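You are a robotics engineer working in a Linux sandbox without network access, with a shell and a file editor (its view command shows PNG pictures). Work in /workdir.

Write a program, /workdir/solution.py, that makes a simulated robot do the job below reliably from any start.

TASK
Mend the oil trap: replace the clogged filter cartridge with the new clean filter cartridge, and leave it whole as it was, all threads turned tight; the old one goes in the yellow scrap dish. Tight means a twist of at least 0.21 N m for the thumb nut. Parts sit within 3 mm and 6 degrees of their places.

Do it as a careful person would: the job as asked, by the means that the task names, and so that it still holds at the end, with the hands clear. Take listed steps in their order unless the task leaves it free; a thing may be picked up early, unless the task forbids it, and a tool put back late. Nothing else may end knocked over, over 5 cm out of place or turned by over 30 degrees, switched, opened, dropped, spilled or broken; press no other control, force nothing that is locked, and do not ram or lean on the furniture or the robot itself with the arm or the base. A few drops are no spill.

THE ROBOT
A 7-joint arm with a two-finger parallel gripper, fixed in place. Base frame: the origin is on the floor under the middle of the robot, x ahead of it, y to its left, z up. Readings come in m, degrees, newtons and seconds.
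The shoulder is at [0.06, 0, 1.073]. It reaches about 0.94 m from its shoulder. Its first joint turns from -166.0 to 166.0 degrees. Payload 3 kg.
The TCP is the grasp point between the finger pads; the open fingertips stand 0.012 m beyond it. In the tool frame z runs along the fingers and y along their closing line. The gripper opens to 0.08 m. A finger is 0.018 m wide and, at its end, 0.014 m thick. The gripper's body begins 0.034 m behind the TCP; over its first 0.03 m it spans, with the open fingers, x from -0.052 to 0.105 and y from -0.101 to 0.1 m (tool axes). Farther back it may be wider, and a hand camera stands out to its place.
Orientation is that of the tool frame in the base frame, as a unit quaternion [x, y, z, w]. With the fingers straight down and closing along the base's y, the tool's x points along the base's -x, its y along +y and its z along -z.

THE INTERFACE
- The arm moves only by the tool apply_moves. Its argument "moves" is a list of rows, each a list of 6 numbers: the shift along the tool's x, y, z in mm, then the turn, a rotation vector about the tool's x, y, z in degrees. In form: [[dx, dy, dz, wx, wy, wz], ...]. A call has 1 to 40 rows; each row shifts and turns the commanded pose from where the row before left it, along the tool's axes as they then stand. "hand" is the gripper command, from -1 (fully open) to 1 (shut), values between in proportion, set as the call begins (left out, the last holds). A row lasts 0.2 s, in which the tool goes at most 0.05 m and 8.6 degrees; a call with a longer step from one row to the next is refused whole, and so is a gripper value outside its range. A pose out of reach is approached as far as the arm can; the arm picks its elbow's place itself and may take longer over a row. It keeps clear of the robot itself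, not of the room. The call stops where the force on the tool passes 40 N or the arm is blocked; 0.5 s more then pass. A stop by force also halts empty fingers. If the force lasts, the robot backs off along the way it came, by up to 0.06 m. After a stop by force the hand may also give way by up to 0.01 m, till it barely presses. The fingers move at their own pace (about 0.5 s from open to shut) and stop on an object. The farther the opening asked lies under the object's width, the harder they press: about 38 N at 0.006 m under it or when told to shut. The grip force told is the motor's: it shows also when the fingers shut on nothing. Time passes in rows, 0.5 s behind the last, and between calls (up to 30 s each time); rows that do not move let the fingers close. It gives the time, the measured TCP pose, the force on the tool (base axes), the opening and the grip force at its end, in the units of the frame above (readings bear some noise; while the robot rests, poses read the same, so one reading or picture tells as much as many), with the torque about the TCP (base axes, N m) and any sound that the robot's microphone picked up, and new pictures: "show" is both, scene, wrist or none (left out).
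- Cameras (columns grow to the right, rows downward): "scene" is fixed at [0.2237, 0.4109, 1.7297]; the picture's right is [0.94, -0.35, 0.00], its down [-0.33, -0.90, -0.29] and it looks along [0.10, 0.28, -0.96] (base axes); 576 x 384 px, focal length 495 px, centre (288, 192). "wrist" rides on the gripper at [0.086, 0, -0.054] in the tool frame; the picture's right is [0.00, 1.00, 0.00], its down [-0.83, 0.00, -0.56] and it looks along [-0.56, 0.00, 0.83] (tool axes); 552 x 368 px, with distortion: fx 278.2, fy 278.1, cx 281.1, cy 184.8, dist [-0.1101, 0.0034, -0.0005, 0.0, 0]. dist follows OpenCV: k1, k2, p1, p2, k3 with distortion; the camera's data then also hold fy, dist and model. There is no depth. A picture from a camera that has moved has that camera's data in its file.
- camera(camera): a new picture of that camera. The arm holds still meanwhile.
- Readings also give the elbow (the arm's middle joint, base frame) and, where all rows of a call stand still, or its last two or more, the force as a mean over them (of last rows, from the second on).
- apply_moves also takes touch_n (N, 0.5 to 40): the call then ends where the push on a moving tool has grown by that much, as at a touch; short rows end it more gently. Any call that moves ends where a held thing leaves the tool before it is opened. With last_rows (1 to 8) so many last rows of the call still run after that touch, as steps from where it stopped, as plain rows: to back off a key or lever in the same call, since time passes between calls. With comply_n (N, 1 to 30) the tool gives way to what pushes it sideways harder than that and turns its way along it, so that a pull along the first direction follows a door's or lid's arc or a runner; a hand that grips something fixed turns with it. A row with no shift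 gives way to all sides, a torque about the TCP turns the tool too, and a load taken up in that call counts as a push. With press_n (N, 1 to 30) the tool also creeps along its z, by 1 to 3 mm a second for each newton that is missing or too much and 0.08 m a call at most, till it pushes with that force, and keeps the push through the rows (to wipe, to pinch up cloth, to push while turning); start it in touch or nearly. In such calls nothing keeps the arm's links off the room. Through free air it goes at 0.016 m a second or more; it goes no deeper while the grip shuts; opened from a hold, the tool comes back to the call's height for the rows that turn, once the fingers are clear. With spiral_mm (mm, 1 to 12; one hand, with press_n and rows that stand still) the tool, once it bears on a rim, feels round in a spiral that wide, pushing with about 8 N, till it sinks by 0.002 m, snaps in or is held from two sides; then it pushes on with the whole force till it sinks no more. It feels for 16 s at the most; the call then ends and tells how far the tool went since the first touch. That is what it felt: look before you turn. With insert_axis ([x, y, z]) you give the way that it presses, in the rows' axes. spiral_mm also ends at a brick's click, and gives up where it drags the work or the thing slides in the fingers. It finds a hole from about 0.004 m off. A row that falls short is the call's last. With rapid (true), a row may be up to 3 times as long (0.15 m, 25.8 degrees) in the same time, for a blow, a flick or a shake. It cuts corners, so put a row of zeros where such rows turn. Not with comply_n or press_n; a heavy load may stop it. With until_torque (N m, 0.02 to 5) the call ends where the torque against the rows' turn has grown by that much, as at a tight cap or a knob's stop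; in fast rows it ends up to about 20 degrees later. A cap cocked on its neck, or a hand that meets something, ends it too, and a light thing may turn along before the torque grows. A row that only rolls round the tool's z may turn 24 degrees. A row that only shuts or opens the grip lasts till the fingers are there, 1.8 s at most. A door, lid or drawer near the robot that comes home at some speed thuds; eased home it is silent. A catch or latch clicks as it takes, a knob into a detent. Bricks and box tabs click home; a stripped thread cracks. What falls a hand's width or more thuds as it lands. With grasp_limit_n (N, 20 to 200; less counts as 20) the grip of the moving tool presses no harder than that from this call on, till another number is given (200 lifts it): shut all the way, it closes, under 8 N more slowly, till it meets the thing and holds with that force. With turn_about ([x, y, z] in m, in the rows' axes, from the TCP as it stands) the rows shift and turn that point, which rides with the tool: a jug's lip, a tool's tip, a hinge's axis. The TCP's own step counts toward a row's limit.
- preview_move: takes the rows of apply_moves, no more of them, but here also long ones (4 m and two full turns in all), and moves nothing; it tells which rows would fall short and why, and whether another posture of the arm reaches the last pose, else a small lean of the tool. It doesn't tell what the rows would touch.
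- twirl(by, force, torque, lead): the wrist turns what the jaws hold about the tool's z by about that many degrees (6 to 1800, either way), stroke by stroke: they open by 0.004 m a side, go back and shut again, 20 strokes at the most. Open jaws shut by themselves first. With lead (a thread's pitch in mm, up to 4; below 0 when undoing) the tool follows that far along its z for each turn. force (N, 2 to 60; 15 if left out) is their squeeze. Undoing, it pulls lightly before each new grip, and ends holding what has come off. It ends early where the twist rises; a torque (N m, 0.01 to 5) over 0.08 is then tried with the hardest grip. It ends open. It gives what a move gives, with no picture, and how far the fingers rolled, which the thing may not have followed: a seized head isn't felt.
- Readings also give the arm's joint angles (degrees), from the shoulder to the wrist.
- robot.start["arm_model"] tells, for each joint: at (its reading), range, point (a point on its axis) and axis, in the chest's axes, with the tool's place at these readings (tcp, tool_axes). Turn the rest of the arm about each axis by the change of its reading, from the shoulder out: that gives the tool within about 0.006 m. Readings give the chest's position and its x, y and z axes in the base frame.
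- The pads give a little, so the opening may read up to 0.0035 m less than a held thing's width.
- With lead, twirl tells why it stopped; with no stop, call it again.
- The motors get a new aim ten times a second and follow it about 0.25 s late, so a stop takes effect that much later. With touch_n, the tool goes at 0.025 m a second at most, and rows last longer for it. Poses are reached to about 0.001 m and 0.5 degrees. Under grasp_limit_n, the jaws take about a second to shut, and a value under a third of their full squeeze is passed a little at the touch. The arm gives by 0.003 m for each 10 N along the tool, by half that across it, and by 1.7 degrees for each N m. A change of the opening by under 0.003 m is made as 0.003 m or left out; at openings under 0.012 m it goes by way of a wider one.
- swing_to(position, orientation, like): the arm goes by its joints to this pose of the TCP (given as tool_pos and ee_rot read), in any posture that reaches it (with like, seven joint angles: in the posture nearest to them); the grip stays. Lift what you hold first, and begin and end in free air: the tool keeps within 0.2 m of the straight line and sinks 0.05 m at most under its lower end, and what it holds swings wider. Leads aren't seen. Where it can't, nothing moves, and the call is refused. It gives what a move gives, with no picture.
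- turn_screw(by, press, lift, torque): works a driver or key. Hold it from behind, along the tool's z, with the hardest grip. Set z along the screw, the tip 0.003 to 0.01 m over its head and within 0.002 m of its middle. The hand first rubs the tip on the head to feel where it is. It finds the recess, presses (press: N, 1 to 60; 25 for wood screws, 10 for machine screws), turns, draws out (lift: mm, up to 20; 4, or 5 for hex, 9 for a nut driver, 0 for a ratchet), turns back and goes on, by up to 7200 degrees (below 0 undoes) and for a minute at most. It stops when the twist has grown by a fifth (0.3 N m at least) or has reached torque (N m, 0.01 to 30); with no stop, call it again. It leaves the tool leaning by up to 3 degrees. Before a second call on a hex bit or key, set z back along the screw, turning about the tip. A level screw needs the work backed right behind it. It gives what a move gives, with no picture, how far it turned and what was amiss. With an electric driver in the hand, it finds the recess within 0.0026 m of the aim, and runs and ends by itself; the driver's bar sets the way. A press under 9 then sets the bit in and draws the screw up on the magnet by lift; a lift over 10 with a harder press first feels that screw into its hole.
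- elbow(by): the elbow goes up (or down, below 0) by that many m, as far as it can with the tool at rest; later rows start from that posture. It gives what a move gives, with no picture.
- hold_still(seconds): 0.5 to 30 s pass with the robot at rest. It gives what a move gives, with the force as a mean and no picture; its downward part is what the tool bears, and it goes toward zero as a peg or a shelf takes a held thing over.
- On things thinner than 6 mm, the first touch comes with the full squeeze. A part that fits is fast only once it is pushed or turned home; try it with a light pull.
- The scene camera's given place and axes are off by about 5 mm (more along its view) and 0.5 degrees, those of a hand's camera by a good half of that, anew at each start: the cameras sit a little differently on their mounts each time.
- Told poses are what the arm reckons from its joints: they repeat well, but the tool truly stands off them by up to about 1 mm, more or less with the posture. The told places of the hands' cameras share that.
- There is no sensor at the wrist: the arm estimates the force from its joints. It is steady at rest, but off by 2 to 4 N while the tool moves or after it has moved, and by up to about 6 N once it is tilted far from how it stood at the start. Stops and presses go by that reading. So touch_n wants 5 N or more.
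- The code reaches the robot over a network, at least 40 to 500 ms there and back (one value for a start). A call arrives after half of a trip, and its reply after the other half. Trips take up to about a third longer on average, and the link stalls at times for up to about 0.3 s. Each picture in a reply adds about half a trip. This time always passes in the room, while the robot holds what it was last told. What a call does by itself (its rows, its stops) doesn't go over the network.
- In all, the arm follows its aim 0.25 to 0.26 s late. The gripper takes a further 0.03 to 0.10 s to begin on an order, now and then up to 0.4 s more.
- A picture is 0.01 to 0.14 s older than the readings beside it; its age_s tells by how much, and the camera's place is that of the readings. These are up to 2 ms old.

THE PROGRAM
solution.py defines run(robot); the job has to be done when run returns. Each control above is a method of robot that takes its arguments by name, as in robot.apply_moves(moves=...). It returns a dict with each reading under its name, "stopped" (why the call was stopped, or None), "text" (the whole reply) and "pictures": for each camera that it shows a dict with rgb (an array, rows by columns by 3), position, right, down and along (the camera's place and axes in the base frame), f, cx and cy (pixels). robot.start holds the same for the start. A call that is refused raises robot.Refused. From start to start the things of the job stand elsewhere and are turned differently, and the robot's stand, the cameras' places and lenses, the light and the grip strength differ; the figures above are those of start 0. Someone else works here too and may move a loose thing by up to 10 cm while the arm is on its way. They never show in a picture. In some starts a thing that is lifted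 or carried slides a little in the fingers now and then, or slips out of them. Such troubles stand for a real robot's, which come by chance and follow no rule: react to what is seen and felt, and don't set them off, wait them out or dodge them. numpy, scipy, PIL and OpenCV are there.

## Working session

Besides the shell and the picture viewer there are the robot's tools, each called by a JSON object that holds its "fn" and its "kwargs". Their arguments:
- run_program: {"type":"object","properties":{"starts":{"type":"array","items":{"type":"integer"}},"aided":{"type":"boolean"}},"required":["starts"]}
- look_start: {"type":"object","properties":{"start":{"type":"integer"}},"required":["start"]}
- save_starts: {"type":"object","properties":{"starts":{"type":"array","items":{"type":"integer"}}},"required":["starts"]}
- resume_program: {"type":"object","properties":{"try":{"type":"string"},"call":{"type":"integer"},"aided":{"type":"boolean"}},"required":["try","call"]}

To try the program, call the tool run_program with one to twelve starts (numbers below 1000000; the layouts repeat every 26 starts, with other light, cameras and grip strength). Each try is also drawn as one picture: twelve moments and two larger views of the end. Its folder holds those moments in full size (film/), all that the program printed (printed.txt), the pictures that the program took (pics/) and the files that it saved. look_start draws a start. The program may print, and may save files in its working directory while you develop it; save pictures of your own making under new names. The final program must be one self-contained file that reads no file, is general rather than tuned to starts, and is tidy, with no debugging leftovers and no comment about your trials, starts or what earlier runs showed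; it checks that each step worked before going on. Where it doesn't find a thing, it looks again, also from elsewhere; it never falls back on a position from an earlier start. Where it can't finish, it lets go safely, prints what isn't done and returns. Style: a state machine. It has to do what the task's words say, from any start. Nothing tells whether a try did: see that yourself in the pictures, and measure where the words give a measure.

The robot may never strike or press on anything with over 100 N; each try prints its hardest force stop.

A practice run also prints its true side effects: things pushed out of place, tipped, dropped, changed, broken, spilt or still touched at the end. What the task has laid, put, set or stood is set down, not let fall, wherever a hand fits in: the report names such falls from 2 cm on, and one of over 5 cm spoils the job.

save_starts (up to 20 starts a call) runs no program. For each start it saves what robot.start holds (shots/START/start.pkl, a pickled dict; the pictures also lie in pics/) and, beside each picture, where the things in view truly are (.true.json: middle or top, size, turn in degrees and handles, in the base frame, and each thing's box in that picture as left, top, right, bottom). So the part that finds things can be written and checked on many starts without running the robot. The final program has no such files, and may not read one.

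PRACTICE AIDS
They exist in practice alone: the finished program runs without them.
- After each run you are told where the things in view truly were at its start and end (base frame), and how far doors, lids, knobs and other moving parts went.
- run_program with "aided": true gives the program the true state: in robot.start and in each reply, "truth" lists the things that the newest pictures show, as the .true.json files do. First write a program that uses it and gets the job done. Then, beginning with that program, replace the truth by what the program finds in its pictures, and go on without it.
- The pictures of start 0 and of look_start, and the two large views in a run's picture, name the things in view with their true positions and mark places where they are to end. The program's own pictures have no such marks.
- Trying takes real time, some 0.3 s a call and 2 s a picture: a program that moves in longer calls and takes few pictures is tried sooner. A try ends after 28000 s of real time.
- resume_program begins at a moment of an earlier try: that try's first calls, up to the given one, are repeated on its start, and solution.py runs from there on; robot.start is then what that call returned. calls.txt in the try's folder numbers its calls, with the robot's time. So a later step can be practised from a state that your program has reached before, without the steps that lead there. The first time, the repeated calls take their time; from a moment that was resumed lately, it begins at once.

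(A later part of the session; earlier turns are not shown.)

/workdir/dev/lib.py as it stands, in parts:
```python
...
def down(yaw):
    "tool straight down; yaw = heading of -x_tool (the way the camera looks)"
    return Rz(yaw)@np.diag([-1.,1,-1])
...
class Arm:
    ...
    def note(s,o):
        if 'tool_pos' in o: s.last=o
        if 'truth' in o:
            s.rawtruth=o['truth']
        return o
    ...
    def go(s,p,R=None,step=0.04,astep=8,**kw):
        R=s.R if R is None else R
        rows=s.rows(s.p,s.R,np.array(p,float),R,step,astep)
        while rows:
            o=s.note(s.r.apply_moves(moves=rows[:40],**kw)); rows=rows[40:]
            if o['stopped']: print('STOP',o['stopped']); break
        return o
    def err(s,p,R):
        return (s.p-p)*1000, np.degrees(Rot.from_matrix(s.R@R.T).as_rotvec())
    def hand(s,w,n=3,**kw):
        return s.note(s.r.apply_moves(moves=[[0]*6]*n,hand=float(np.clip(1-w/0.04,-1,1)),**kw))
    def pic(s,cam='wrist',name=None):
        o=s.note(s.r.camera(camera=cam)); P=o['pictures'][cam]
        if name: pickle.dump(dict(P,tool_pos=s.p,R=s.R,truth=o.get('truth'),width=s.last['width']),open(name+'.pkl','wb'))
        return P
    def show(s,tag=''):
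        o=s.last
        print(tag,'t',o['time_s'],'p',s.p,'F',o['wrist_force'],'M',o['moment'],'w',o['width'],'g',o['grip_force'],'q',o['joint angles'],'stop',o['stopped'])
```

View /tmp/z.png

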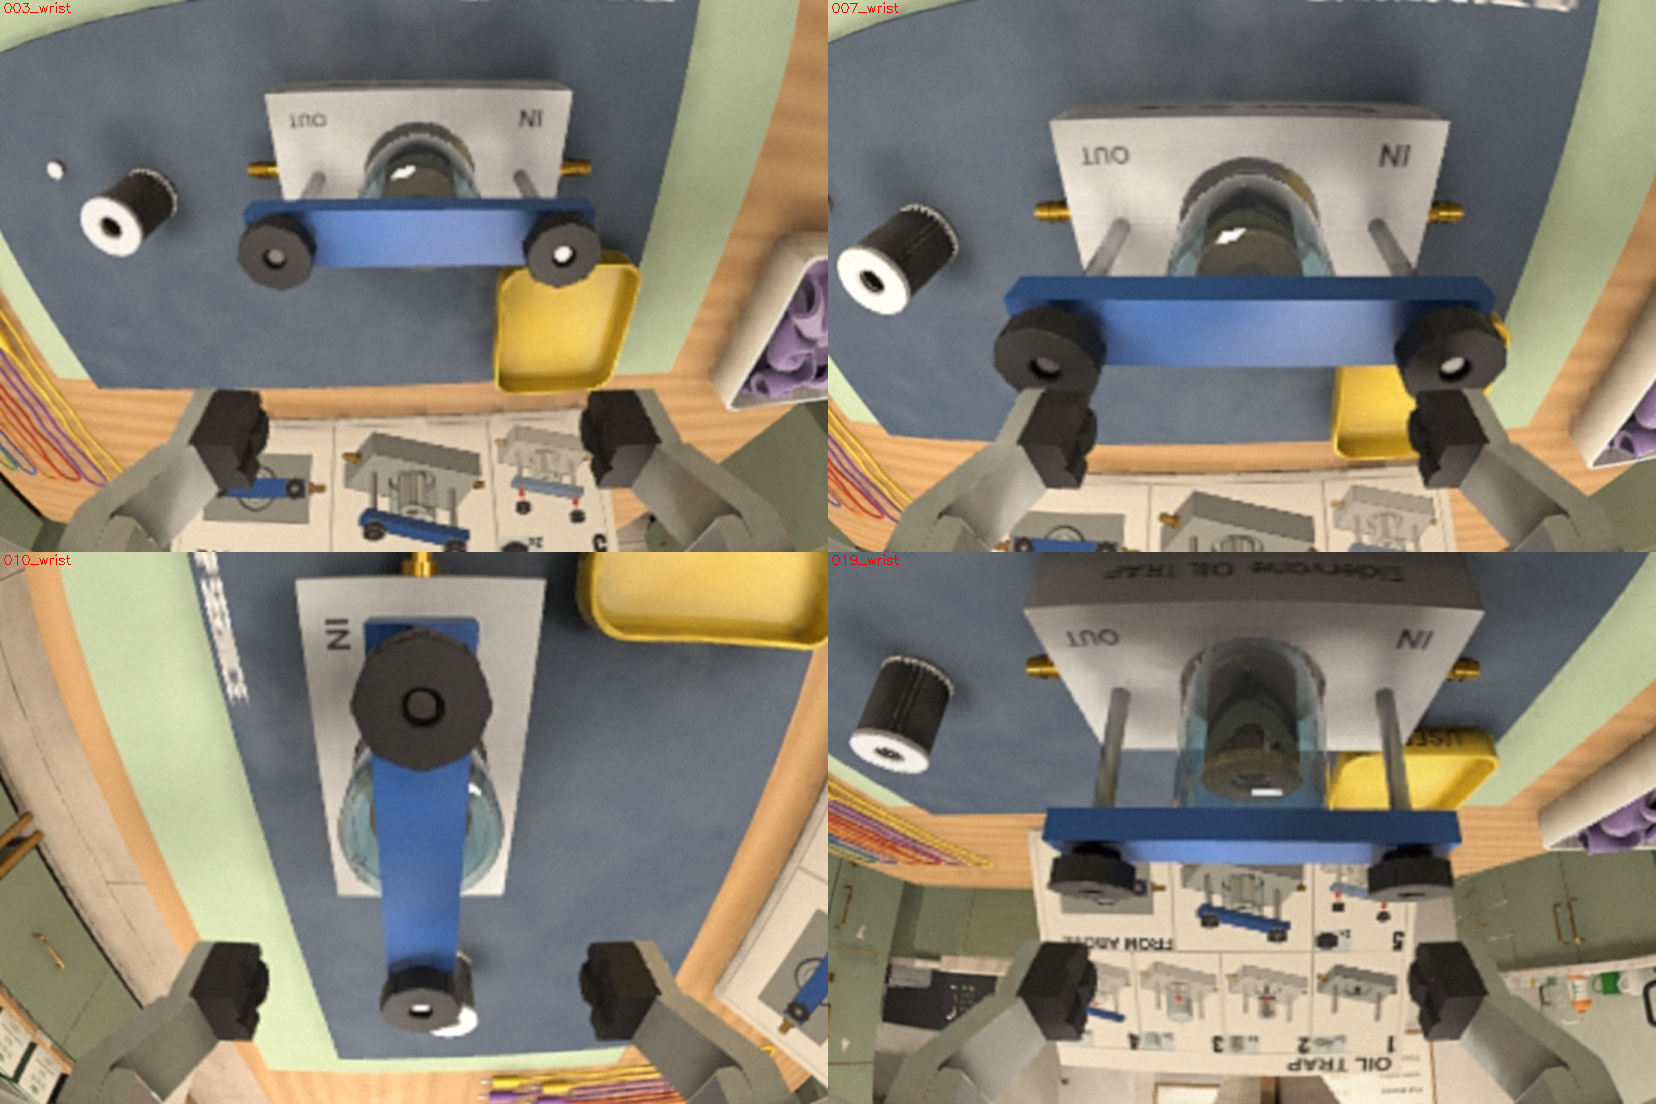

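```bash
cd /workdir && cat >> dev/lib.py <<'E'
def things(a,name):
    return [t for t in a.rawtruth if t['name']==name]
def tprint(a,*names):
    for t in a.rawtruth:
        if t['name'] in names: print('   T',t['name'],t.get('centre'),'yaw',t.get('yaw'),'tilt',t.get('tilt'),t.get('foot_top_z'))
def extra(o):
    std=('time_s','tool_pos','ee_rot','wrist_force','moment','width','grip_force','joint angles','elbow','chest position','chest axes')
    return [l for l in o['text'].split('\n') if l.split(':')[0] not in std]
E
cat > solution.py <<'E'
import sys; sys.path.insert(0,'/workdir/dev')
from lib import *
def run(robot):
    a=Arm(robot)
    base=things(a,'oil trap base')[0]
    c=np.array(base['centre']); yaw=base['yaw']
    n=np.array(things(a,'thumb nut')[0]['centre'])
    R=down(yaw+90)
    a.go([n[0],n[1],0.88],R); a.hand(0.045); 
    p=np.array([n[0],n[1],0.8475])
    a.go(p,R,step=0.01); a.show(); print(a.err(p,R))
    for i in range(3):
        a.hand(0.045); print(a.err(p,R))
    a.pic(name='pre')
    for i in range(8):
        o=a.note(robot.twirl(by=-360,lead=-1.5,force=15)); a.show('tw'); print(extra(o))
        a.pic(name=f'tw{i}'); tprint(a,'thumb nut','oil trap base')
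        if o['grip_force']>3: break
    a.go(a.p+[0,0,0.03]); a.pic(name='lift'); tprint(a,'thumb nut'); a.show()
E
```

```text
(no output)
```

{"fn": "run_program", "kwargs": {"starts": [3], "aided": true}}

```text
start 3: the program ran to its end; ended at 217 s after 23 calls; force stops 0; side effects: trap nut0 is still touched; picture: runs/006_start3/film.png
truly, at the start (base frame, m): oil trap base middle [0.285, 0.557, 0.787], turned -1.0 degrees; clean filter cartridge middle [0.468, 0.573, 0.753], turned 62.0 degrees; trap bowl middle [0.285, 0.557, 0.788], turned -1.0 degrees; clamp bar middle [0.285, 0.557, 0.827], turned -1.0 degrees; thumb nut middle [0.229, 0.558, 0.84], turned -1.0 degrees; thumb nut middle [0.341, 0.556, 0.84], turned -1.0 degrees; clogged filter cartridge middle [0.285, 0.557, 0.78], turned -1.0 degrees; yellow scrap dish top [0.18, 0.689, 0.732], turned 2.0 degrees
truly, at the end (base frame, m): oil trap base middle [0.284, 0.556, 0.787], turned 0.0 degrees; clean filter cartridge middle [0.468, 0.573, 0.753], turned 62.0 degrees; trap bowl middle [0.284, 0.556, 0.788], turned 0.0 degrees; clamp bar middle [0.284, 0.556, 0.827], turned 0.0 degrees; thumb nut middle [0.228, 0.556, 0.883], turned -150.0 degrees; thumb nut middle [0.34, 0.556, 0.84], turned 0.0 degrees; clogged filter cartridge middle [0.284, 0.556, 0.78], turned 0.0 degrees; yellow scrap dish top [0.18, 0.689, 0.732], turned 2.0 degrees; scrap dish middle [0.18, 0.689, 0.74], turned 2.0 degrees; parts board middle [0.372, 0.615, 0.727], turned 2.0 degrees; purple face towel middle [-0.076, 0.7, 0.743], its own corners [[-0.154, 0.628, 0.728], [0.003, 0.622, 0.739], [-0.005, 0.764, 0.753], [-0.132, 0.716, 0.763]], 29% lying open; white towel dish middle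 [-0.075, 0.7, 0.74], turned 0.0 degrees; oil trap leaflet middle [0.323, 0.915, 0.853], turned 2.0 degrees
04.3 p [0.2291 0.5556 0.8517] F [-0.4, 0.4, -0.6] M [-0.03, -0.15, 0.13] w 0.0443 g 0.1 q [21.0, 40.0, 53.5, 117.6, -45.0, 46.1, -166.7] stop None
['mean force: [-0.37, 0.39, -0.6]', 'fingers rolled: -360.0', 'strokes: 3']
   T oil trap base [0.285, 0.556, 0.787] yaw 0.0 tilt 0 [0.728, 0.845]
   T thumb nut [0.229, 0.556, 0.844] yaw -1.0 tilt 0 [0.837, 0.852]
   T thumb nut [0.341, 0.555, 0.84] yaw 0.0 tilt 0 [0.833, 0.848]
tw t 136.1 p [0.2288 0.5568 0.8537] F [0.4, 0.1, -0.3] M [0.05, -0.11, -0.02] w 0.0443 g 0.0 q [20.0, 41.0, 55.1, 117.2, -46.9, 47.5, -165.9] stop None
['mean force: [0.39, 0.14, -0.32]', 'fingers rolled: -360.0', 'strokes: 3']
   T oil trap base [0.285, 0.556, 0.787] yaw 0.0 tilt 0 [0.728, 0.845]
   T thumb nut [0.229, 0.556, 0.845] yaw 0.0 tilt 0 [0.838, 0.853]
   T thumb nut [0.341, 0.556, 0.84] yaw 0.0 tilt 0 [0.833, 0.848]
tw t 167.9 p [0.2288 0.5558 0.855 ] F [0.3, 0.7, -0.6] M [0.07, -0.06, 0.0] w 0.0443 g 0.0 q [19.4, 41.1, 55.8, 117.5, -48.0, 47.7, -165.4] stop None
['mean force: [0.3, 0.78, -0.56]', 'fingers rolled: -360.0', 'strokes: 3']
   T oil trap base [0.284, 0.556, 0.787] yaw 0.0 tilt 0 [0.728, 0.845]
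   T thumb nut [0.228, 0.556, 0.847] yaw -1.0 tilt 0 [0.839, 0.854]
   T thumb nut [0.34, 0.556, 0.84] yaw 0.0 tilt 0 [0.833, 0.848]
tw t 199.4 p [0.2284 0.5563 0.8561] F [0.9, 0.4, -0.1] M [0.07, 0.11, 0.0] w 0.0443 g 0.0 q [19.1, 41.0, 56.2, 117.8, -48.7, 47.3, -165.0] stop None
['mean force: [0.82, 0.33, -0.12]', 'fingers rolled: -360.0', 'strokes: 3']
   T oil trap base [0.284, 0.556, 0.787] yaw 0.0 tilt 0 [0.728, 0.845]
   T thumb nut [0.228, 0.556, 0.848] yaw 0.0 tilt 0 [0.84, 0.855]
   T thumb nut [0.34, 0.556, 0.84] yaw 0.0 tilt 0 [0.833, 0.848]
tw t 216.3 p [0.2284 0.5562 0.8624] F [0.5, -0.6, -1.3] M [0.12, -0.16, -0.04] w 0.0284 g 20.4 q [15.3, 44.0, 60.8, 117.6, -52.8, 50.2, -192.6] stop it has come off its thread and is still held
['fingers rolled: -210.0', 'strokes: 2', 'stopped: it has come off its thread and is still held']
   T oil trap base [0.284, 0.556, 0.787] yaw 0.0 tilt 0 [0.728, 0.845]
   T thumb nut [0.229, 0.556, 0.853] yaw -150.0 tilt 2 [0.845, 0.861]
   T thumb nut [0.34, 0.556, 0.84] yaw 0.0 tilt 0 [0.833, 0.848]
   T thumb nut [0.228, 0.556, 0.883] yaw -150.0 tilt 2 [0.875, 0.891]
   T thumb nut [0.34, 0.556, 0.84] yaw 0.0 tilt 0 [0.833, 0.848]
 t 217.2 p [0.2282 0.556  0.892 ] F [0.7, 0.6, -0.8] M [0.24, -0.11, -0.12] w 0.0281 g 34.1 q [12.8, 41.5, 64.5, 117.9, -49.6, 52.5, -194.3] stop None
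```

```bash
cd /workdir && cut -c1-330 $(ls -d runs/* | tail -1)/printed.txt
```

```text
 t 5.8 p [0.2292 0.5586 0.8478] F [-1.3, 0.2, 1.5] M [0.13, -0.27, 0.16] w 0.0451 g 0.0 q [70.2, 25.2, 3.0, 120.2, -3.0, 34.5, -13.7] stop None
(array([0.2, 0.6, 0.3]), array([-0.0042, -0.4862,  0.0275]))
(array([0.2, 0.5, 0.6]), array([-0.0042, -0.4862,  0.0275]))
(array([0.3, 0.5, 0.5]), array([-0.0042, -0.4862,  0.0275]))
(array([0.3, 0.5, 0.5]), array([-0.0042, -0.4862,  0.0275]))
tw t 40.8 p [0.2293 0.5581 0.8496] F [0.4, 0.0, 1.1] M [0.03, -0.18, -0.06] w 0.0443 g 0.0 q [29.9, 34.2, 43.7, 118.5, -36.4, 40.9, -171.0] stop None
['mean force: [0.59, -0.34, 0.95]', 'fingers rolled: -360.0', 'strokes: 4']
   T oil trap base [0.285, 0.557, 0.787] yaw -1.0 tilt 0 [0.728, 0.845]
   T thumb nut [0.229, 0.558, 0.842] yaw -1.0 tilt 0 [0.834, 0.849]
   T thumb nut [0.341, 0.556, 0.84] yaw -1.0 tilt 0 [0.833, 0.848]
tw t 72.7 p [0.2293 0.558  0.8509] F [-0.4, -0.3, 0.2] M [0.23, -0.24, -0.03] w 0.0443 g 0.1 q [24.1, 37.9, 50.1, 117.7, -42.1, 44.0, -168.2] stop None
['mean force: [-0.4, -0.37, 0.22]', 'fingers rolled: -360.0', 'strokes: 3']
   T oil trap base [0.285, 0.557, 0.787] yaw -1.0 tilt 0 [0.728, 0.845]
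   T thumb nut [0.229, 0.557, 0.843] yaw -1.0 tilt 0 [0.835, 0.85]
   T thumb nut [0.341, 0.556, 0.84] yaw -1.0 tilt 0 [0.833, 0.848]
tw t 104.3 p [0.2291 0.5556 0.8517] F [-0.4, 0.4, -0.6] M [-0.03, -0.15, 0.13] w 0.0443 g 0.1 q [21.0, 40.0, 53.5, 117.6, -45.0, 46.1, -166.7] stop None
['mean force: [-0.37, 0.39, -0.6]', 'fingers rolled: -360.0', 'strokes: 3']
   T oil trap base [0.285, 0.556, 0.787] yaw 0.0 tilt 0 [0.728, 0.845]
   T thumb nut [0.229, 0.556, 0.844] yaw -1.0 tilt 0 [0.837, 0.852]
   T thumb nut [0.341, 0.555, 0.84] yaw 0.0 tilt 0 [0.833, 0.848]
tw t 136.1 p [0.2288 0.5568 0.8537] F [0.4, 0.1, -0.3] M [0.05, -0.11, -0.02] w 0.0443 g 0.0 q [20.0, 41.0, 55.1, 117.2, -46.9, 47.5, -165.9] stop None
['mean force: [0.39, 0.14, -0.32]', 'fingers rolled: -360.0', 'strokes: 3']
   T oil trap base [0.285, 0.556, 0.787] yaw 0.0 tilt 0 [0.728, 0.845]
   T thumb nut [0.229, 0.556, 0.845] yaw 0.0 tilt 0 [0.838, 0.853]
   T thumb nut [0.341, 0.556, 0.84] yaw 0.0 tilt 0 [0.833, 0.848]
tw t 167.9 p [0.2288 0.5558 0.855 ] F [0.3, 0.7, -0.6] M [0.07, -0.06, 0.0] w 0.0443 g 0.0 q [19.4, 41.1, 55.8, 117.5, -48.0, 47.7, -165.4] stop None
['mean force: [0.3, 0.78, -0.56]', 'fingers rolled: -360.0', 'strokes: 3']
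   T oil trap base [0.284, 0.556, 0.787] yaw 0.0 tilt 0 [0.728, 0.845]
   T thumb nut [0.228, 0.556, 0.847] yaw -1.0 tilt 0 [0.839, 0.854]
   T thumb nut [0.34, 0.556, 0.84] yaw 0.0 tilt 0 [0.833, 0.848]
tw t 199.4 p [0.2284 0.5563 0.8561] F [0.9, 0.4, -0.1] M [0.07, 0.11, 0.0] w 0.0443 g 0.0 q [19.1, 41.0, 56.2, 117.8, -48.7, 47.3, -165.0] stop None
['mean force: [0.82, 0.33, -0.12]', 'fingers rolled: -360.0', 'strokes: 3']
   T oil trap base [0.284, 0.556, 0.787] yaw 0.0 tilt 0 [0.728, 0.845]
   T thumb nut [0.228, 0.556, 0.848] yaw 0.0 tilt 0 [0.84, 0.855]
   T thumb nut [0.34, 0.556, 0.84] yaw 0.0 tilt 0 [0.833, 0.848]
tw t 216.3 p [0.2284 0.5562 0.8624] F [0.5, -0.6, -1.3] M [0.12, -0.16, -0.04] w 0.0284 g 20.4 q [15.3, 44.0, 60.8, 117.6, -52.8, 50.2, -192.6] stop it has come off its thread and is still held
['fingers rolled: -210.0', 'strokes: 2', 'stopped: it has come off its thread and is still held']
   T oil trap base [0.284, 0.556, 0.787] yaw 0.0 tilt 0 [0.728, 0.845]
   T thumb nut [0.229, 0.556, 0.853] yaw -150.0 tilt 2 [0.845, 0.861]
   T thumb nut [0.34, 0.556, 0.84] yaw 0.0 tilt 0 [0.833, 0.848]
   T thumb nut [0.228, 0.556, 0.883] yaw -150.0 tilt 2 [0.875, 0.891]
   T thumb nut [0.34, 0.556, 0.84] yaw 0.0 tilt 0 [0.833, 0.848]
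 t 217.2 p [0.2282 0.556  0.892 ] F [0.7, 0.6, -0.8] M [0.24, -0.11, -0.12] w 0.0281 g 34.1 q [12.8, 41.5, 64.5, 117.9, -49.6, 52.5, -194.3] stop None
```

```bash
cd /workdir
cat > solution.py <<'E'
import sys; sys.path.insert(0,'/workdir/dev')
from lib import *
def run(robot):
    a=Arm(robot)
    S=robot.start['pictures']['scene']
    print(S['position'],S['along'])
    # show the hand to the scene camera
    p=S['position']+S['along']*0.42
    print(p)
    def look(R,name,off=-0.06):
        q=p-R[:,2]*off
        try:
            a.note(robot.swing_to(position=[float(x) for x in q],orientation=[float(x) for x in Rot.from_matrix(R).as_quat()]))
            a.show(name); a.pic('scene',name)
        except robot.Refused as e: print(name,e)
    r,d,al=S['right'],S['down'],S['along']
    z=np.array([0.06,0,0])*0+p-np.array([0.06,0,p[2]]); z-=al*(z@al); z/=np.linalg.norm(z)
    for name,y in (('hy',al),('hx',np.cross(z,al)),('hy2',-al),('hx2',-np.cross(z,al))):
        look(np.c_[np.cross(y,z),y,z],name)
    look(np.c_[np.cross(z,-al),z,-al],'hz')
    look(np.c_[np.cross(-z,-al),-z,-al],'hz2')
E
```

```text
(no output)
```

{"fn": "run_program", "kwargs": {"starts": [3]}}

```text
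start 3: the program ran to its end; ended at 18 s after 10 calls; force stops 0; side effects: none; picture: runs/007_start3/film.png
truly, at the start (base frame, m): oil trap base middle [0.285, 0.557, 0.787], turned -1.0 degrees; clean filter cartridge middle [0.468, 0.573, 0.753], turned 62.0 degrees; trap bowl middle [0.285, 0.557, 0.788], turned -1.0 degrees; clamp bar middle [0.285, 0.557, 0.827], turned -1.0 degrees; thumb nut middle [0.229, 0.558, 0.84], turned -1.0 degrees; thumb nut middle [0.341, 0.556, 0.84], turned -1.0 degrees; clogged filter cartridge middle [0.285, 0.557, 0.78], turned -1.0 degrees; yellow scrap dish top [0.18, 0.689, 0.732], turned 2.0 degrees
truly, at the end (base frame, m): clean filter cartridge middle [0.468, 0.573, 0.753], turned 62.0 degrees
[0.4371 0.4401 1.6998] [-0.1953  0.1866 -0.9628]
[0.3551 0.5185 1.2954]
hy t 4.5 p [0.3857 0.5699 1.2994] F [1.0, 1.1, 3.5] M [-0.19, 0.0, 0.03] w 0.0799 g 0.0 q [143.6, -30.9, -74.1, 113.8, -158.5, 25.7, 54.7] stop None
hx t 11.4 p [0.3857 0.5704 1.2994] F [0.5, 2.0, 4.2] M [-0.38, 0.01, -0.1] w 0.0799 g 0.0 q [136.5, -19.9, -70.8, 112.1, -163.1, 22.0, -199.7] stop None
hy2 t 14.3 p [0.3856 0.5697 1.299 ] F [1.9, 3.3, 3.8] M [-0.21, -0.01, 0.05] w 0.0799 g 0.0 q [138.7, -22.8, -72.0, 112.5, -161.9, 22.7, -113.7] stop None
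hx2 t 17.4 p [0.3853 0.5701 1.2989] F [1.0, 2.9, 5.0] M [-0.39, 0.09, -0.03] w 0.0799 g 0.0 q [137.4, -21.2, -71.2, 112.5, -163.1, 22.7, -20.9] stop None
hz it found no way there; nothing moved
hz2 it found no way there; nothing moved
```

```bash
cd /workdir && cat > /tmp/h.py <<'E'
import pickle,cv2,numpy as np
ims=[]
for n in ('hy','hx','hy2','hx2'):
    P=pickle.load(open(f'runs/007_start3/{n}.pkl','rb'))
    R=P['R'];p=P['tool_pos']
    # rectify on the tool's plane: 3 px/mm
    ax=0 if n[1]=='y' else 1
    u=np.arange(-130,130,1/3)/1000; v=np.arange(-170,30,1/3)/1000
    U,V=np.meshgrid(u,v)
    X=p+U[...,None]*R[:,ax]+V[...,None]*R[:,2]-P['position']
    mx=P['cx']+P['f']*(X@P['right'])/(X@P['along']);my=P['cy']+P['f']*(X@P['down'])/(X@P['along'])
    im=cv2.remap(P['rgb'][:,:,::-1].copy(),mx.astype('f4'),my.astype('f4'),cv2.INTER_CUBIC)
    for g in range(-120,130,20):
        cv2.line(im,((g+130)*3,0),((g+130)*3,600),(0,0,255),1);cv2.putText(im,str(g),((g+130)*3,12),0,.4,(255,0,0))
    for g in range(-160,30,20):
        cv2.line(im,(0,(g+170)*3),(780,(g+170)*3),(0,0,255),1);cv2.putText(im,str(g),(0,(g+170)*3),0,.4,(255,0,0))
    ims.append(im)
cv2.imwrite('/tmp/z.png',np.vstack([np.hstack(ims[:2]),np.hstack(ims[2:])]))
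E
python3 /tmp/h.py
```

```text
(no output)
```

View /tmp/z.png

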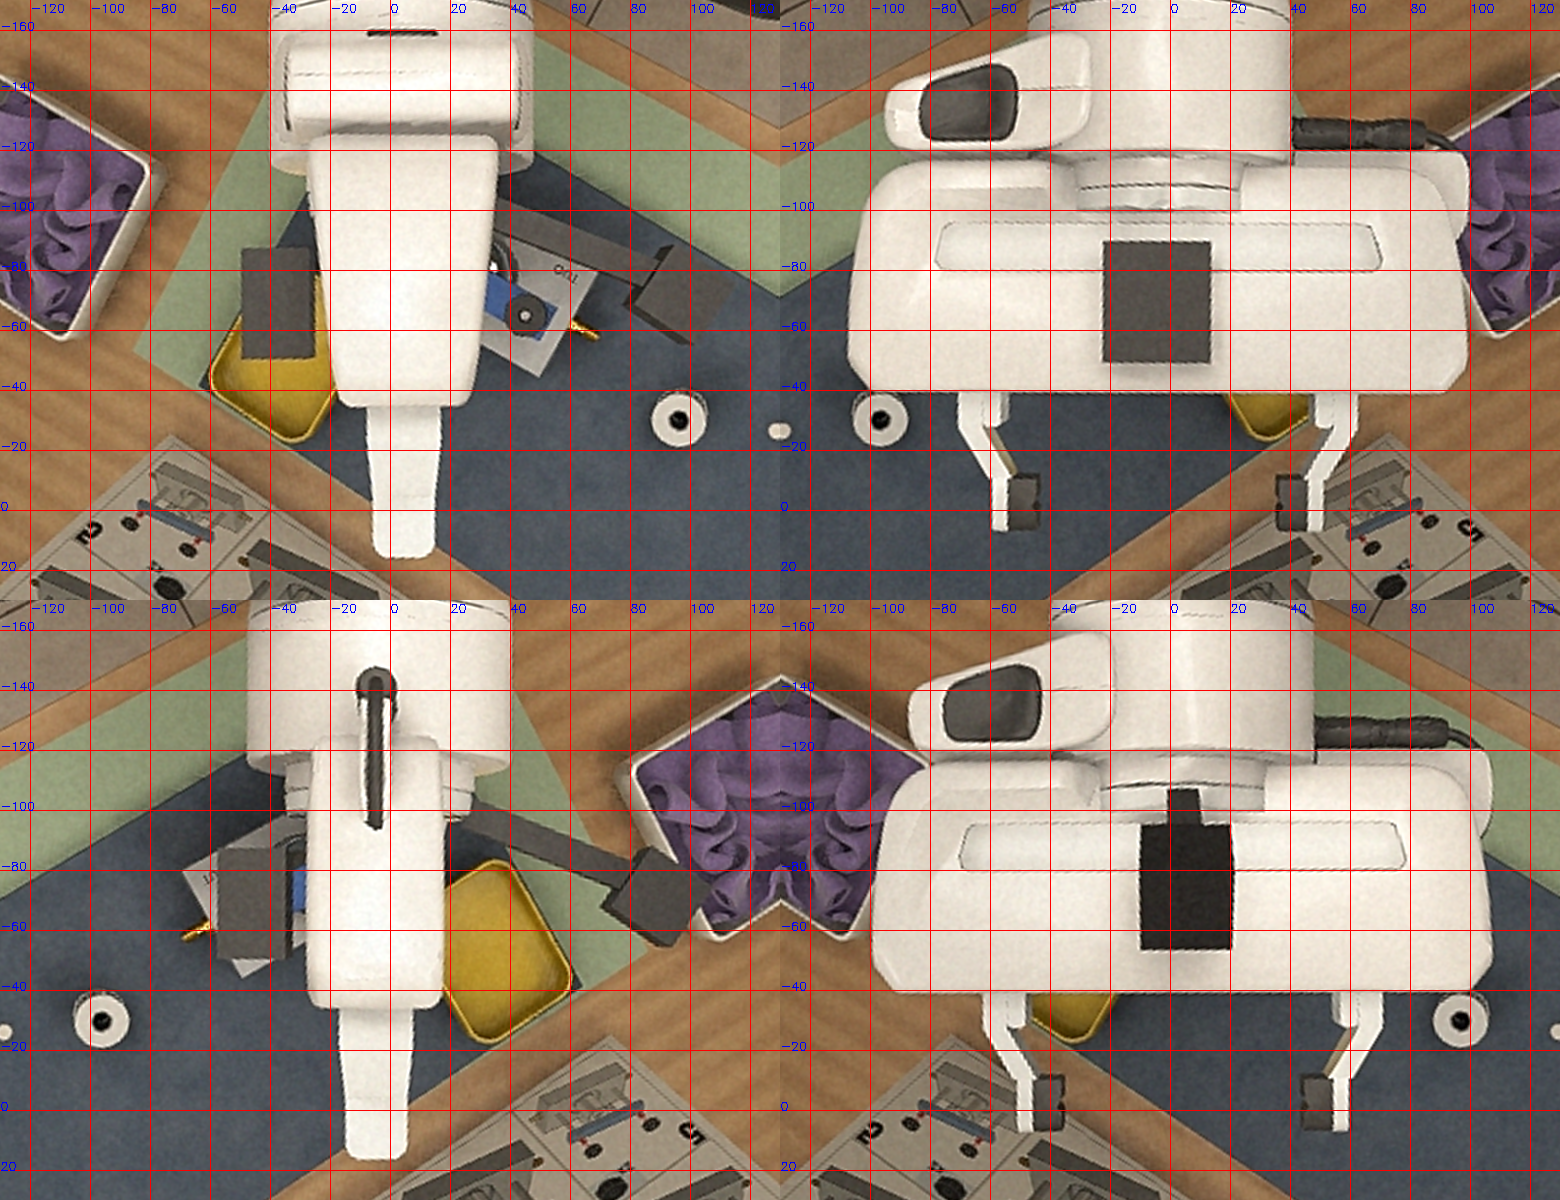

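```bash
cd /workdir
cat > solution.py <<'E'
import sys,time; sys.path.insert(0,'/workdir/dev')
from lib import *
def run(robot):
    a=Arm(robot); t0=time.time()
    base=things(a,'oil trap base')[0]
    c=np.array(base['centre']); yaw=base['yaw']
    nuts=[np.array(t['centre']) for t in things(a,'thumb nut')]
    R=down(yaw+90)
    def views(p,name,z,hs=(0,-60,50)):
        for h in hs:
            a.go([p[0],p[1],z],down(yaw+90+h)); a.hand(0.08,n=1); a.pic(name=f'{name}_{h}')
        a.go(a.p,R)
    def put(xy,z,w,R=R):
        a.go([a.p[0],a.p[1],max(a.p[2],0.90)]); a.go([xy[0],xy[1],a.p[2]],R); a.go([xy[0],xy[1],z+0.008],R); a.show('above')
        o=a.go([xy[0],xy[1],z-0.006],R,step=0.002,touch_n=5); a.show('down'); print(extra(o))
        a.hand(w); a.go([xy[0],xy[1],0.90],R)
    a.go([c[0],c[1],0.93],R)
    views(c,'whole',0.89)
    for k,n in enumerate(nuts):
        a.go([n[0],n[1],0.88],R); a.hand(0.045)
        a.go([n[0],n[1],0.8465],R,step=0.01)
        for i in range(4):
            o=a.note(robot.twirl(by=-1800,lead=-1.25,force=15)); a.show('tw'); print(extra(o),time.time()-t0)
            a.pic(); tprint(a,'thumb nut','oil trap base')
            if o['grip_force']>3: break
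        a.go(a.p+[0,0,0.02]); a.go(a.p,R); a.pic(name=f'nutheld{k}'); tprint(a,'thumb nut'); a.show()
        put((0.42+0.06*k,0.49),0.728+0.0135,0.05)
        a.pic(); tprint(a,'thumb nut')
    views(c,'nonuts',0.89)
    c=np.array(things(a,'clamp bar')[0]['centre']); y=things(a,'clamp bar')[0]['yaw']
    Rb=down(y+180); Rb=down(y)
    a.go([c[0],c[1],0.88],Rb); a.hand(0.045); a.go([c[0],c[1],0.8345],Rb,step=0.01); a.hand(0,n=4); a.show('bar'); a.pic(name='bargrip')
    a.go(a.p+[0,0,0.03],step=0.005); a.show('bar up'); a.pic(name='barheld'); tprint(a,'clamp bar')
    put((0.45,0.68),0.728+0.0135,0.05,Rb)
    views((0.45,0.68),'barpark',0.80)
    a.go([0.45,0.68,0.92]); a.go([c[0],c[1],0.92]); views(c,'bowl',0.88)
    Rd=down(y+40)
    a.go([c[0],c[1],0.88],Rd); a.go([c[0],c[1],0.812],Rd,step=0.01); a.hand(0,n=7,grasp_limit_n=20); a.show('bowl'); a.pic(name='bowlgrip')
    a.go(a.p+[0,0,0.01],step=0.002); a.show('bowl up'); a.go(a.p+[0,0,0.09],step=0.02);  a.pic(name='bowlheld'); tprint(a,'trap bowl','clogged filter cartridge','oil trap base')
    put((0.17,0.51),0.728+0.057,0.08,down(yaw+90))
    views((0.17,0.51),'bowlpark',0.86,(0,50))
    a.go([0.17,0.51,0.92]); a.go([c[0],c[1],0.92]); views(c,'old',0.87)
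    a.go([c[0],c[1],0.87],Rd); a.hand(0.06); a.go([c[0],c[1],0.797],Rd,step=0.01); a.hand(0,n=7); a.show('old'); a.pic(name='oldgrip')
    for i in range(6):
        a.go(a.p+[0,0,0.003],step=0.002); a.show('old up')
    a.go([a.p[0],a.p[1],0.91],step=0.02);  a.pic(name='oldheld'); tprint(a,'trap bowl','clogged filter cartridge','oil trap base')
    d=things(a,'yellow scrap dish')[0]['top']
    put(d,0.732+0.042,0.06,down(yaw+90))
    views(d,'dish',0.86,(0,))
    a.go([c[0],c[1],0.92]); views(c,'empty',0.86)
    tprint(a,'trap bowl','clogged filter cartridge','oil trap base','clamp bar','thumb nut')
    print(time.time()-t0)
E
```

```text
(no output)
```

{"fn": "run_program", "kwargs": {"starts": [3], "aided": true}}

```text
start 3: the program ran to its end; ended at 411 s after 168 calls; force stops 4, the hardest at 53 N; side effects: trap nut0 on the floor; picture: runs/008_start3/film.png
truly, at the start (base frame, m): oil trap base middle [0.285, 0.557, 0.787], turned -1.0 degrees; clean filter cartridge middle [0.468, 0.573, 0.753], turned 62.0 degrees; trap bowl middle [0.285, 0.557, 0.788], turned -1.0 degrees; clamp bar middle [0.285, 0.557, 0.827], turned -1.0 degrees; thumb nut middle [0.229, 0.558, 0.84], turned -1.0 degrees; thumb nut middle [0.341, 0.556, 0.84], turned -1.0 degrees; clogged filter cartridge middle [0.285, 0.557, 0.78], turned -1.0 degrees; yellow scrap dish top [0.18, 0.689, 0.732], turned 2.0 degrees
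truly, at the end (base frame, m): oil trap base middle [0.479, 0.665, 0.787], turned 24.0 degrees; clean filter cartridge middle [0.468, 0.573, 0.753], turned 62.0 degrees; trap bowl middle [0.48, 0.664, 0.789], turned 22.0 degrees; clamp bar middle [0.479, 0.665, 0.829], turned 24.0 degrees; thumb nut middle [0.53, 0.687, 0.84], turned 9.0 degrees; clogged filter cartridge middle [0.479, 0.665, 0.78], turned 24.0 degrees; yellow scrap dish top [0.18, 0.689, 0.732], turned 2.0 degrees; parts board middle [0.372, 0.615, 0.727], turned 2.0 degrees; scrap dish middle [0.18, 0.689, 0.74], turned 2.0 degrees; oil trap leaflet middle [0.323, 0.915, 0.853], turned 2.0 degrees; purple face towel middle [-0.076, 0.7, 0.743], its own corners [[-0.154, 0.628, 0.728], [0.003, 0.622, 0.739], [-0.005, 0.764, 0.753], [-0.132, 0.716, 0.763]], 29% lying open; white towel dish middle [-0.075, 0.7, 0.74], turned 0.0 degrees; yellow toner plug middle [0.684, 0.642, 0.726], turned -180.0 degrees
1.6 p [0.1697 0.5092 0.7925] F [1.3, 0.2, 1.2] M [0.14, 0.01, 0.14] w 0.0 g 19.0 q [11.6, 55.5, 63.4, 125.9, -71.3, 51.1, 33.5] stop None
down t 343.6 p [0.1701 0.5105 0.7792] F [0.9, 0.1, 0.2] M [0.09, -0.23, 0.28] w 0.0 g 19.0 q [12.7, 56.7, 61.6, 125.2, -72.8, 49.7, 33.5] stop None
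["joints allow a turn about the tool's z of: [160.0, -240.0]", 'stops so far: 4, the hardest at 53 N']
old t 377.5 p [0.2834 0.5561 0.7969] F [-0.2, -0.5, -0.2] M [0.09, -0.29, 0.17] w 0.0 g 5.4 q [14.8, 55.7, 56.7, 110.8, -62.3, 51.6, 65.1] stop None
old up t 378.6 p [0.283  0.5562 0.7996] F [-0.9, -0.1, -0.4] M [0.03, -0.37, -0.04] w 0.0 g 5.2 q [14.6, 55.4, 57.0, 110.9, -62.0, 51.8, 65.0] stop None
old up t 379.6 p [0.2832 0.556  0.803 ] F [0.3, 0.5, -0.4] M [-0.02, -0.23, -0.04] w 0.0 g 4.9 q [14.4, 55.1, 57.3, 111.0, -61.7, 52.0, 64.9] stop None
old up t 380.6 p [0.283  0.5562 0.8062] F [0.2, 0.7, 0.6] M [0.06, -0.3, -0.15] w 0.0 g 4.7 q [14.3, 54.8, 57.5, 111.1, -61.4, 52.2, 64.7] stop None
old up t 381.6 p [0.2833 0.5563 0.809 ] F [0.8, 0.3, -0.7] M [0.16, -0.15, -0.15] w 0.0 g 5.0 q [14.1, 54.5, 57.8, 111.2, -61.1, 52.3, 64.6] stop None
old up t 382.6 p [0.2833 0.5562 0.8119] F [1.1, -0.1, -0.5] M [0.24, -0.08, -0.17] w 0.0 g 5.5 q [13.9, 54.2, 58.1, 111.3, -60.8, 52.5, 64.4] stop None
old up t 383.7 p [0.2832 0.5562 0.8156] F [1.1, 0.4, 0.6] M [0.2, -0.09, -0.16] w 0.0 g 5.3 q [13.7, 53.9, 58.4, 111.5, -60.4, 52.7, 64.3] stop None
   T oil trap base [0.479, 0.665, 0.787] yaw 24.0 tilt 0 [0.728, 0.845]
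   T trap bowl [0.48, 0.664, 0.789] yaw 22.0 tilt 2 [0.755, 0.823]
   T clogged filter cartridge [0.479, 0.665, 0.78] yaw 24.0 tilt 0 [0.755, 0.805]
above t 389.6 p [0.1789 0.69   0.7829] F [1.1, -0.6, 0.9] M [0.39, -0.13, -0.02] w 0.0 g 4.9 q [37.3, 71.2, 58.9, 84.6, -65.5, 62.3, 21.5] stop None
down t 391.8 p [0.1805 0.689  0.7675] F [0.2, 0.1, 0.2] M [0.14, -0.24, 0.19] w 0.0 g 5.3 q [38.1, 72.2, 57.5, 83.8, -66.1, 61.7, 21.5] stop None
["joints allow a turn about the tool's z of: [100.0, -230.0]", 'stops so far: 4, the hardest at 53 N']
   T oil trap base [0.479, 0.665, 0.787] yaw 24.0 tilt 0 [0.728, 0.845]
   T trap bowl [0.48, 0.664, 0.789] yaw 22.0 tilt 2 [0.755, 0.823]
   T clamp bar [0.479, 0.665, 0.829] yaw 24.0 tilt 3 [0.82, 0.838]
   T thumb nut [0.68, 0.629, 0.007] yaw -44.0 tilt 0 [0.0, 0.015]
   T thumb nut [0.53, 0.687, 0.84] yaw 9.0 tilt 0 [0.833, 0.848]
   T clogged filter cartridge [0.479, 0.665, 0.78] yaw 24.0 tilt 0 [0.755, 0.805]
526.8747589588165
```

```bash
cd /workdir && cat > dev/last.sh <<'E'
ls -d /workdir/runs/* | tail -${1:-1}
E
chmod +x dev/last.sh; sed 's/ q \[[^]]*\]//' $(dev/last.sh)/printed.txt | cut -c1-200
```

```text
tw t 89.1 p [0.2293 0.5574 0.8503] F [-1.3, -0.1, -0.7] M [0.19, -0.34, 0.07] w 0.0443 g 0.1 stop None
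['mean force: [-1.33, -0.09, -0.7]', 'fingers rolled: -931.0', 'strokes: 7'] 149.24581146240234
   T oil trap base [0.285, 0.557, 0.787] yaw -1.0 tilt 0 [0.728, 0.845]
   T thumb nut [0.229, 0.558, 0.844] yaw -149.0 tilt 0 [0.836, 0.851]
   T thumb nut [0.341, 0.556, 0.84] yaw -1.0 tilt 0 [0.833, 0.848]
tw t 161.1 p [0.2287 0.5574 0.8532] F [0.4, -0.1, -0.3] M [0.33, 0.01, -0.04] w 0.0446 g 0.0 stop None
['mean force: [0.4, -0.1, -0.29]', 'fingers rolled: -900.0', 'strokes: 6'] 266.5230178833008
   T oil trap base [0.285, 0.557, 0.787] yaw -1.0 tilt 0 [0.728, 0.845]
   T thumb nut [0.229, 0.557, 0.847] yaw 31.0 tilt 0 [0.839, 0.854]
   T thumb nut [0.341, 0.556, 0.84] yaw -1.0 tilt 0 [0.833, 0.848]
tw t 192.0 p [0.2285 0.5576 0.8596] F [0.3, 0.2, 0.0] M [0.2, -0.11, -0.04] w 0.0286 g 20.8 stop it has come off its thread and is still held
['fingers rolled: -360.0', 'strokes: 3', 'stopped: it has come off its thread and is still held'] 319.1495084762573
   T oil trap base [0.284, 0.557, 0.787] yaw 0.0 tilt 0 [0.728, 0.845]
   T thumb nut [0.228, 0.558, 0.853] yaw 31.0 tilt 0 [0.845, 0.861]
   T thumb nut [0.34, 0.557, 0.84] yaw 0.0 tilt 0 [0.833, 0.848]
   T thumb nut [0.228, 0.557, 0.874] yaw 57.0 tilt 1 [0.866, 0.882]
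   T thumb nut [0.34, 0.557, 0.84] yaw 0.0 tilt 0 [0.833, 0.848]
 t 194.5 p [0.2278 0.5573 0.88  ] F [-0.3, 0.5, -0.6] M [0.12, -0.28, 0.06] w 0.0281 g 34.1 stop None
above t 197.1 p [0.2297 0.5566 0.9002] F [0.4, 0.3, -1.1] M [0.01, -0.2, 0.06] w 0.0281 g 34.2 stop None
down t 225.7 p [0.2791 0.5013 0.8657] F [0.0, 0.8, 0.2] M [0.02, -0.1, 0.02] w 0.0281 g 34.3 stop None
["joints allow a turn about the tool's z of: [330.0, 0.0]"]
   T thumb nut [0.694, 0.625, 0.016] yaw 74.0 tilt 67 [-0.003, 0.035]
   T thumb nut [0.34, 0.557, 0.84] yaw 0.0 tilt 0 [0.833, 0.848]
tw t 234.5 p [0.2792 0.5013 0.8657] F [0.1, 0.8, 0.3] M [0.03, -0.1, 0.02] w 0.0 g 2.4 stop the jaws are shut, and hold nothing
['mean force: [0.07, 0.79, 0.27]', 'fingers rolled: 0.0', 'strokes: 0', 'stopped: the jaws are shut, and hold nothing'] 366.2239320278168
   T oil trap base [0.284, 0.557, 0.787] yaw 0.0 tilt 0 [0.728, 0.845]
   T thumb nut [0.68, 0.629, 0.007] yaw -44.0 tilt 0 [0.0, 0.015]
   T thumb nut [0.34, 0.557, 0.84] yaw 0.0 tilt 0 [0.833, 0.848]
tw t 236.8 p [0.2792 0.5013 0.8657] F [0.0, 0.8, 0.2] M [0.03, -0.1, 0.02] w 0.0 g 2.3 stop the jaws are shut, and hold nothing
['mean force: [0.05, 0.8, 0.27]', 'fingers rolled: 0.0', 'strokes: 0', 'stopped: the jaws are shut, and hold nothing'] 368.2190957069397
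   T oil trap base [0.284, 0.557, 0.787] yaw 0.0 tilt 0 [0.728, 0.845]
   T thumb nut [0.68, 0.629, 0.007] yaw -44.0 tilt 0 [0.0, 0.015]
   T thumb nut [0.34, 0.557, 0.84] yaw 0.0 tilt 0 [0.833, 0.848]
tw t 239.1 p [0.2792 0.5013 0.8657] F [0.1, 0.9, 0.2] M [0.01, -0.1, 0.02] w 0.0 g 1.7 stop the jaws are shut, and hold nothing
['mean force: [0.08, 0.85, 0.24]', 'fingers rolled: 0.0', 'strokes: 0', 'stopped: the jaws are shut, and hold nothing'] 370.2879240512848
   T oil trap base [0.284, 0.557, 0.787] yaw 0.0 tilt 0 [0.728, 0.845]
   T thumb nut [0.68, 0.629, 0.007] yaw -44.0 tilt 0 [0.0, 0.015]
   T thumb nut [0.34, 0.557, 0.84] yaw 0.0 tilt 0 [0.833, 0.848]
tw t 241.3 p [0.2792 0.5013 0.8657] F [0.2, 0.8, 0.3] M [0.02, -0.09, 0.02] w 0.0 g 1.8 stop the jaws are shut, and hold nothing
['mean force: [0.11, 0.84, 0.3]', 'fingers rolled: 0.0', 'strokes: 0', 'stopped: the jaws are shut, and hold nothing'] 372.3416554927826
   T oil trap base [0.284, 0.557, 0.787] yaw 0.0 tilt 0 [0.728, 0.845]
   T thumb nut [0.68, 0.629, 0.007] yaw -44.0 tilt 0 [0.0, 0.015]
   T thumb nut [0.34, 0.557, 0.84] yaw 0.0 tilt 0 [0.833, 0.848]
   T thumb nut [0.68, 0.629, 0.007] yaw -44.0 tilt 0 [0.0, 0.015]
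   T thumb nut [0.34, 0.557, 0.84] yaw 0.0 tilt 0 [0.833, 0.848]
 t 243.0 p [0.2787 0.5009 0.8858] F [0.0, 0.6, -1.2] M [0.22, -0.15, -0.05] w 0.0 g 1.8 stop None
above t 245.4 p [0.2785 0.501  0.9003] F [0.1, 0.1, -0.5] M [0.14, -0.21, -0.05] w 0.0 g 2.2 stop None
down t 268.4 p [0.3498 0.4405 0.873 ] F [1.0, 0.9, -0.1] M [0.03, 0.12, -0.07] w 0.0 g 2.3 stop None
['out of reach, approached as far as the arm can: row 5 (row 5: joint 7 at its end (1 is at the shoulder); short by 0.003 m and 2.0 degrees)', "joints allow a turn about the tool's z of: [320.0, 0.0]"
   T thumb nut [0.68, 0.629, 0.007] yaw -44.0 tilt 0 [0.0, 0.015]
   T thumb nut [0.34, 0.557, 0.84] yaw 0.0 tilt 0 [0.833, 0.848]
bar t 290.0 p [0.2837 0.5571 0.8342] F [0.8, -1.1, 0.9] M [0.05, -0.04, 0.18] w 0.0251 g 35.3 stop None
bar up t 292.1 p [0.2837 0.5561 0.8642] F [-0.1, 0.0, -13.9] M [0.11, -0.08, 0.04] w 0.0251 g 35.3 stop None
   T clamp bar [0.284, 0.556, 0.857] yaw 0.0 tilt 4 [0.846, 0.868]
STOP stopped in row 4: the force on the tool passed its limit at 49 N (the readings are from after the stop); the commanded pose is now the measured one
above t 296.1 p [0.4589 0.68   0.8343] F [0.7, -0.4, -7.2] M [0.29, 0.11, 0.03] w 0.0251 g 35.0 stop stopped in row 4: the force on the tool passed its limit at 49 N (the readings are from after the s
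STOP stopped in row 3: the force on the tool changed by as much as was asked; the commanded pose now lies on the row's line, as far along as the tool got
down t 297.3 p [0.4587 0.6795 0.8346] F [1.1, -0.3, -7.8] M [0.25, 0.3, 0.12] w 0.0251 g 34.9 stop stopped in row 3: the force on the tool changed by as much as was asked; the commanded pose now lies 
["joints allow a turn about the tool's z of: [40.0, -280.0]", 'stops so far: 1, the hardest at 49 N', "stopped in row 3: the force on the tool changed by as much as was asked; the commanded pose now l
STOP stopped in row 11: the force on the tool passed its limit at 42 N (the readings are from after the stop); the commanded pose is now the measured one
STOP stopped in row 5: the force on the tool passed its limit at 53 N (the readings are from after the stop); the commanded pose is now the measured one
STOP stopped in row 7: the force on the tool passed its limit at 50 N (the readings are from after the stop); the commanded pose is now the measured one
bowl t 333.9 p [0.2842 0.5565 0.8121] F [0.1, 0.5, 0.0] M [0.14, -0.22, 0.13] w 0.0 g 19.6 stop None
bowl up t 335.8 p [0.2841 0.5565 0.8221] F [0.8, 0.0, 0.5] M [0.12, -0.03, 0.02] w 0.0 g 19.8 stop None
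   T oil trap base [0.479, 0.665, 0.787] yaw 24.0 tilt 0 [0.728, 0.845]
   T trap bowl [0.48, 0.664, 0.789] yaw 22.0 tilt 2 [0.755, 0.823]
   T clogged filter cartridge [0.479, 0.665, 0.78] yaw 24.0 tilt 0 [0.755, 0.805]
above t 341.6 p [0.1697 0.5092 0.7925] F [1.3, 0.2, 1.2] M [0.14, 0.01, 0.14] w 0.0 g 19.0 stop None
down t 343.6 p [0.1701 0.5105 0.7792] F [0.9, 0.1, 0.2] M [0.09, -0.23, 0.28] w 0.0 g 19.0 stop None
["joints allow a turn about the tool's z of: [160.0, -240.0]", 'stops so far: 4, the hardest at 53 N']
old t 377.5 p [0.2834 0.5561 0.7969] F [-0.2, -0.5, -0.2] M [0.09, -0.29, 0.17] w 0.0 g 5.4 stop None
old up t 378.6 p [0.283  0.5562 0.7996] F [-0.9, -0.1, -0.4] M [0.03, -0.37, -0.04] w 0.0 g 5.2 stop None
old up t 379.6 p [0.2832 0.556  0.803 ] F [0.3, 0.5, -0.4] M [-0.02, -0.23, -0.04] w 0.0 g 4.9 stop None
old up t 380.6 p [0.283  0.5562 0.8062] F [0.2, 0.7, 0.6] M [0.06, -0.3, -0.15] w 0.0 g 4.7 stop None
old up t 381.6 p [0.2833 0.5563 0.809 ] F [0.8, 0.3, -0.7] M [0.16, -0.15, -0.15] w 0.0 g 5.0 stop None
old up t 382.6 p [0.2833 0.5562 0.8119] F [1.1, -0.1, -0.5] M [0.24, -0.08, -0.17] w 0.0 g 5.5 stop None
old up t 383.7 p [0.2832 0.5562 0.8156] F [1.1, 0.4, 0.6] M [0.2, -0.09, -0.16] w 0.0 g 5.3 stop None
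   T oil trap base [0.479, 0.665, 0.787] yaw 24.0 tilt 0 [0.728, 0.845]
   T trap bowl [0.48, 0.664, 0.789] yaw 22.0 tilt 2 [0.755, 0.823]
   T clogged filter cartridge [0.479, 0.665, 0.78] yaw 24.0 tilt 0 [0.755, 0.805]
above t 389.6 p [0.1789 0.69   0.7829] F [1.1, -0.6, 0.9] M [0.39, -0.13, -0.02] w 0.0 g 4.9 stop None
down t 391.8 p [0.1805 0.689  0.7675] F [0.2, 0.1, 0.2] M [0.14, -0.24, 0.19] w 0.0 g 5.3 stop None
["joints allow a turn about the tool's z of: [100.0, -230.0]", 'stops so far: 4, the hardest at 53 N']
   T oil trap base [0.479, 0.665, 0.787] yaw 24.0 tilt 0 [0.728, 0.845]
   T trap bowl [0.48, 0.664, 0.789] yaw 22.0 tilt 2 [0.755, 0.823]
   T clamp bar [0.479, 0.665, 0.829] yaw 24.0 tilt 3 [0.82, 0.838]
   T thumb nut [0.68, 0.629, 0.007] yaw -44.0 tilt 0 [0.0, 0.015]
   T thumb nut [0.53, 0.687, 0.84] yaw 9.0 tilt 0 [0.833, 0.848]
   T clogged filter cartridge [0.479, 0.665, 0.78] yaw 24.0 tilt 0 [0.755, 0.805]
526.8747589588165
```

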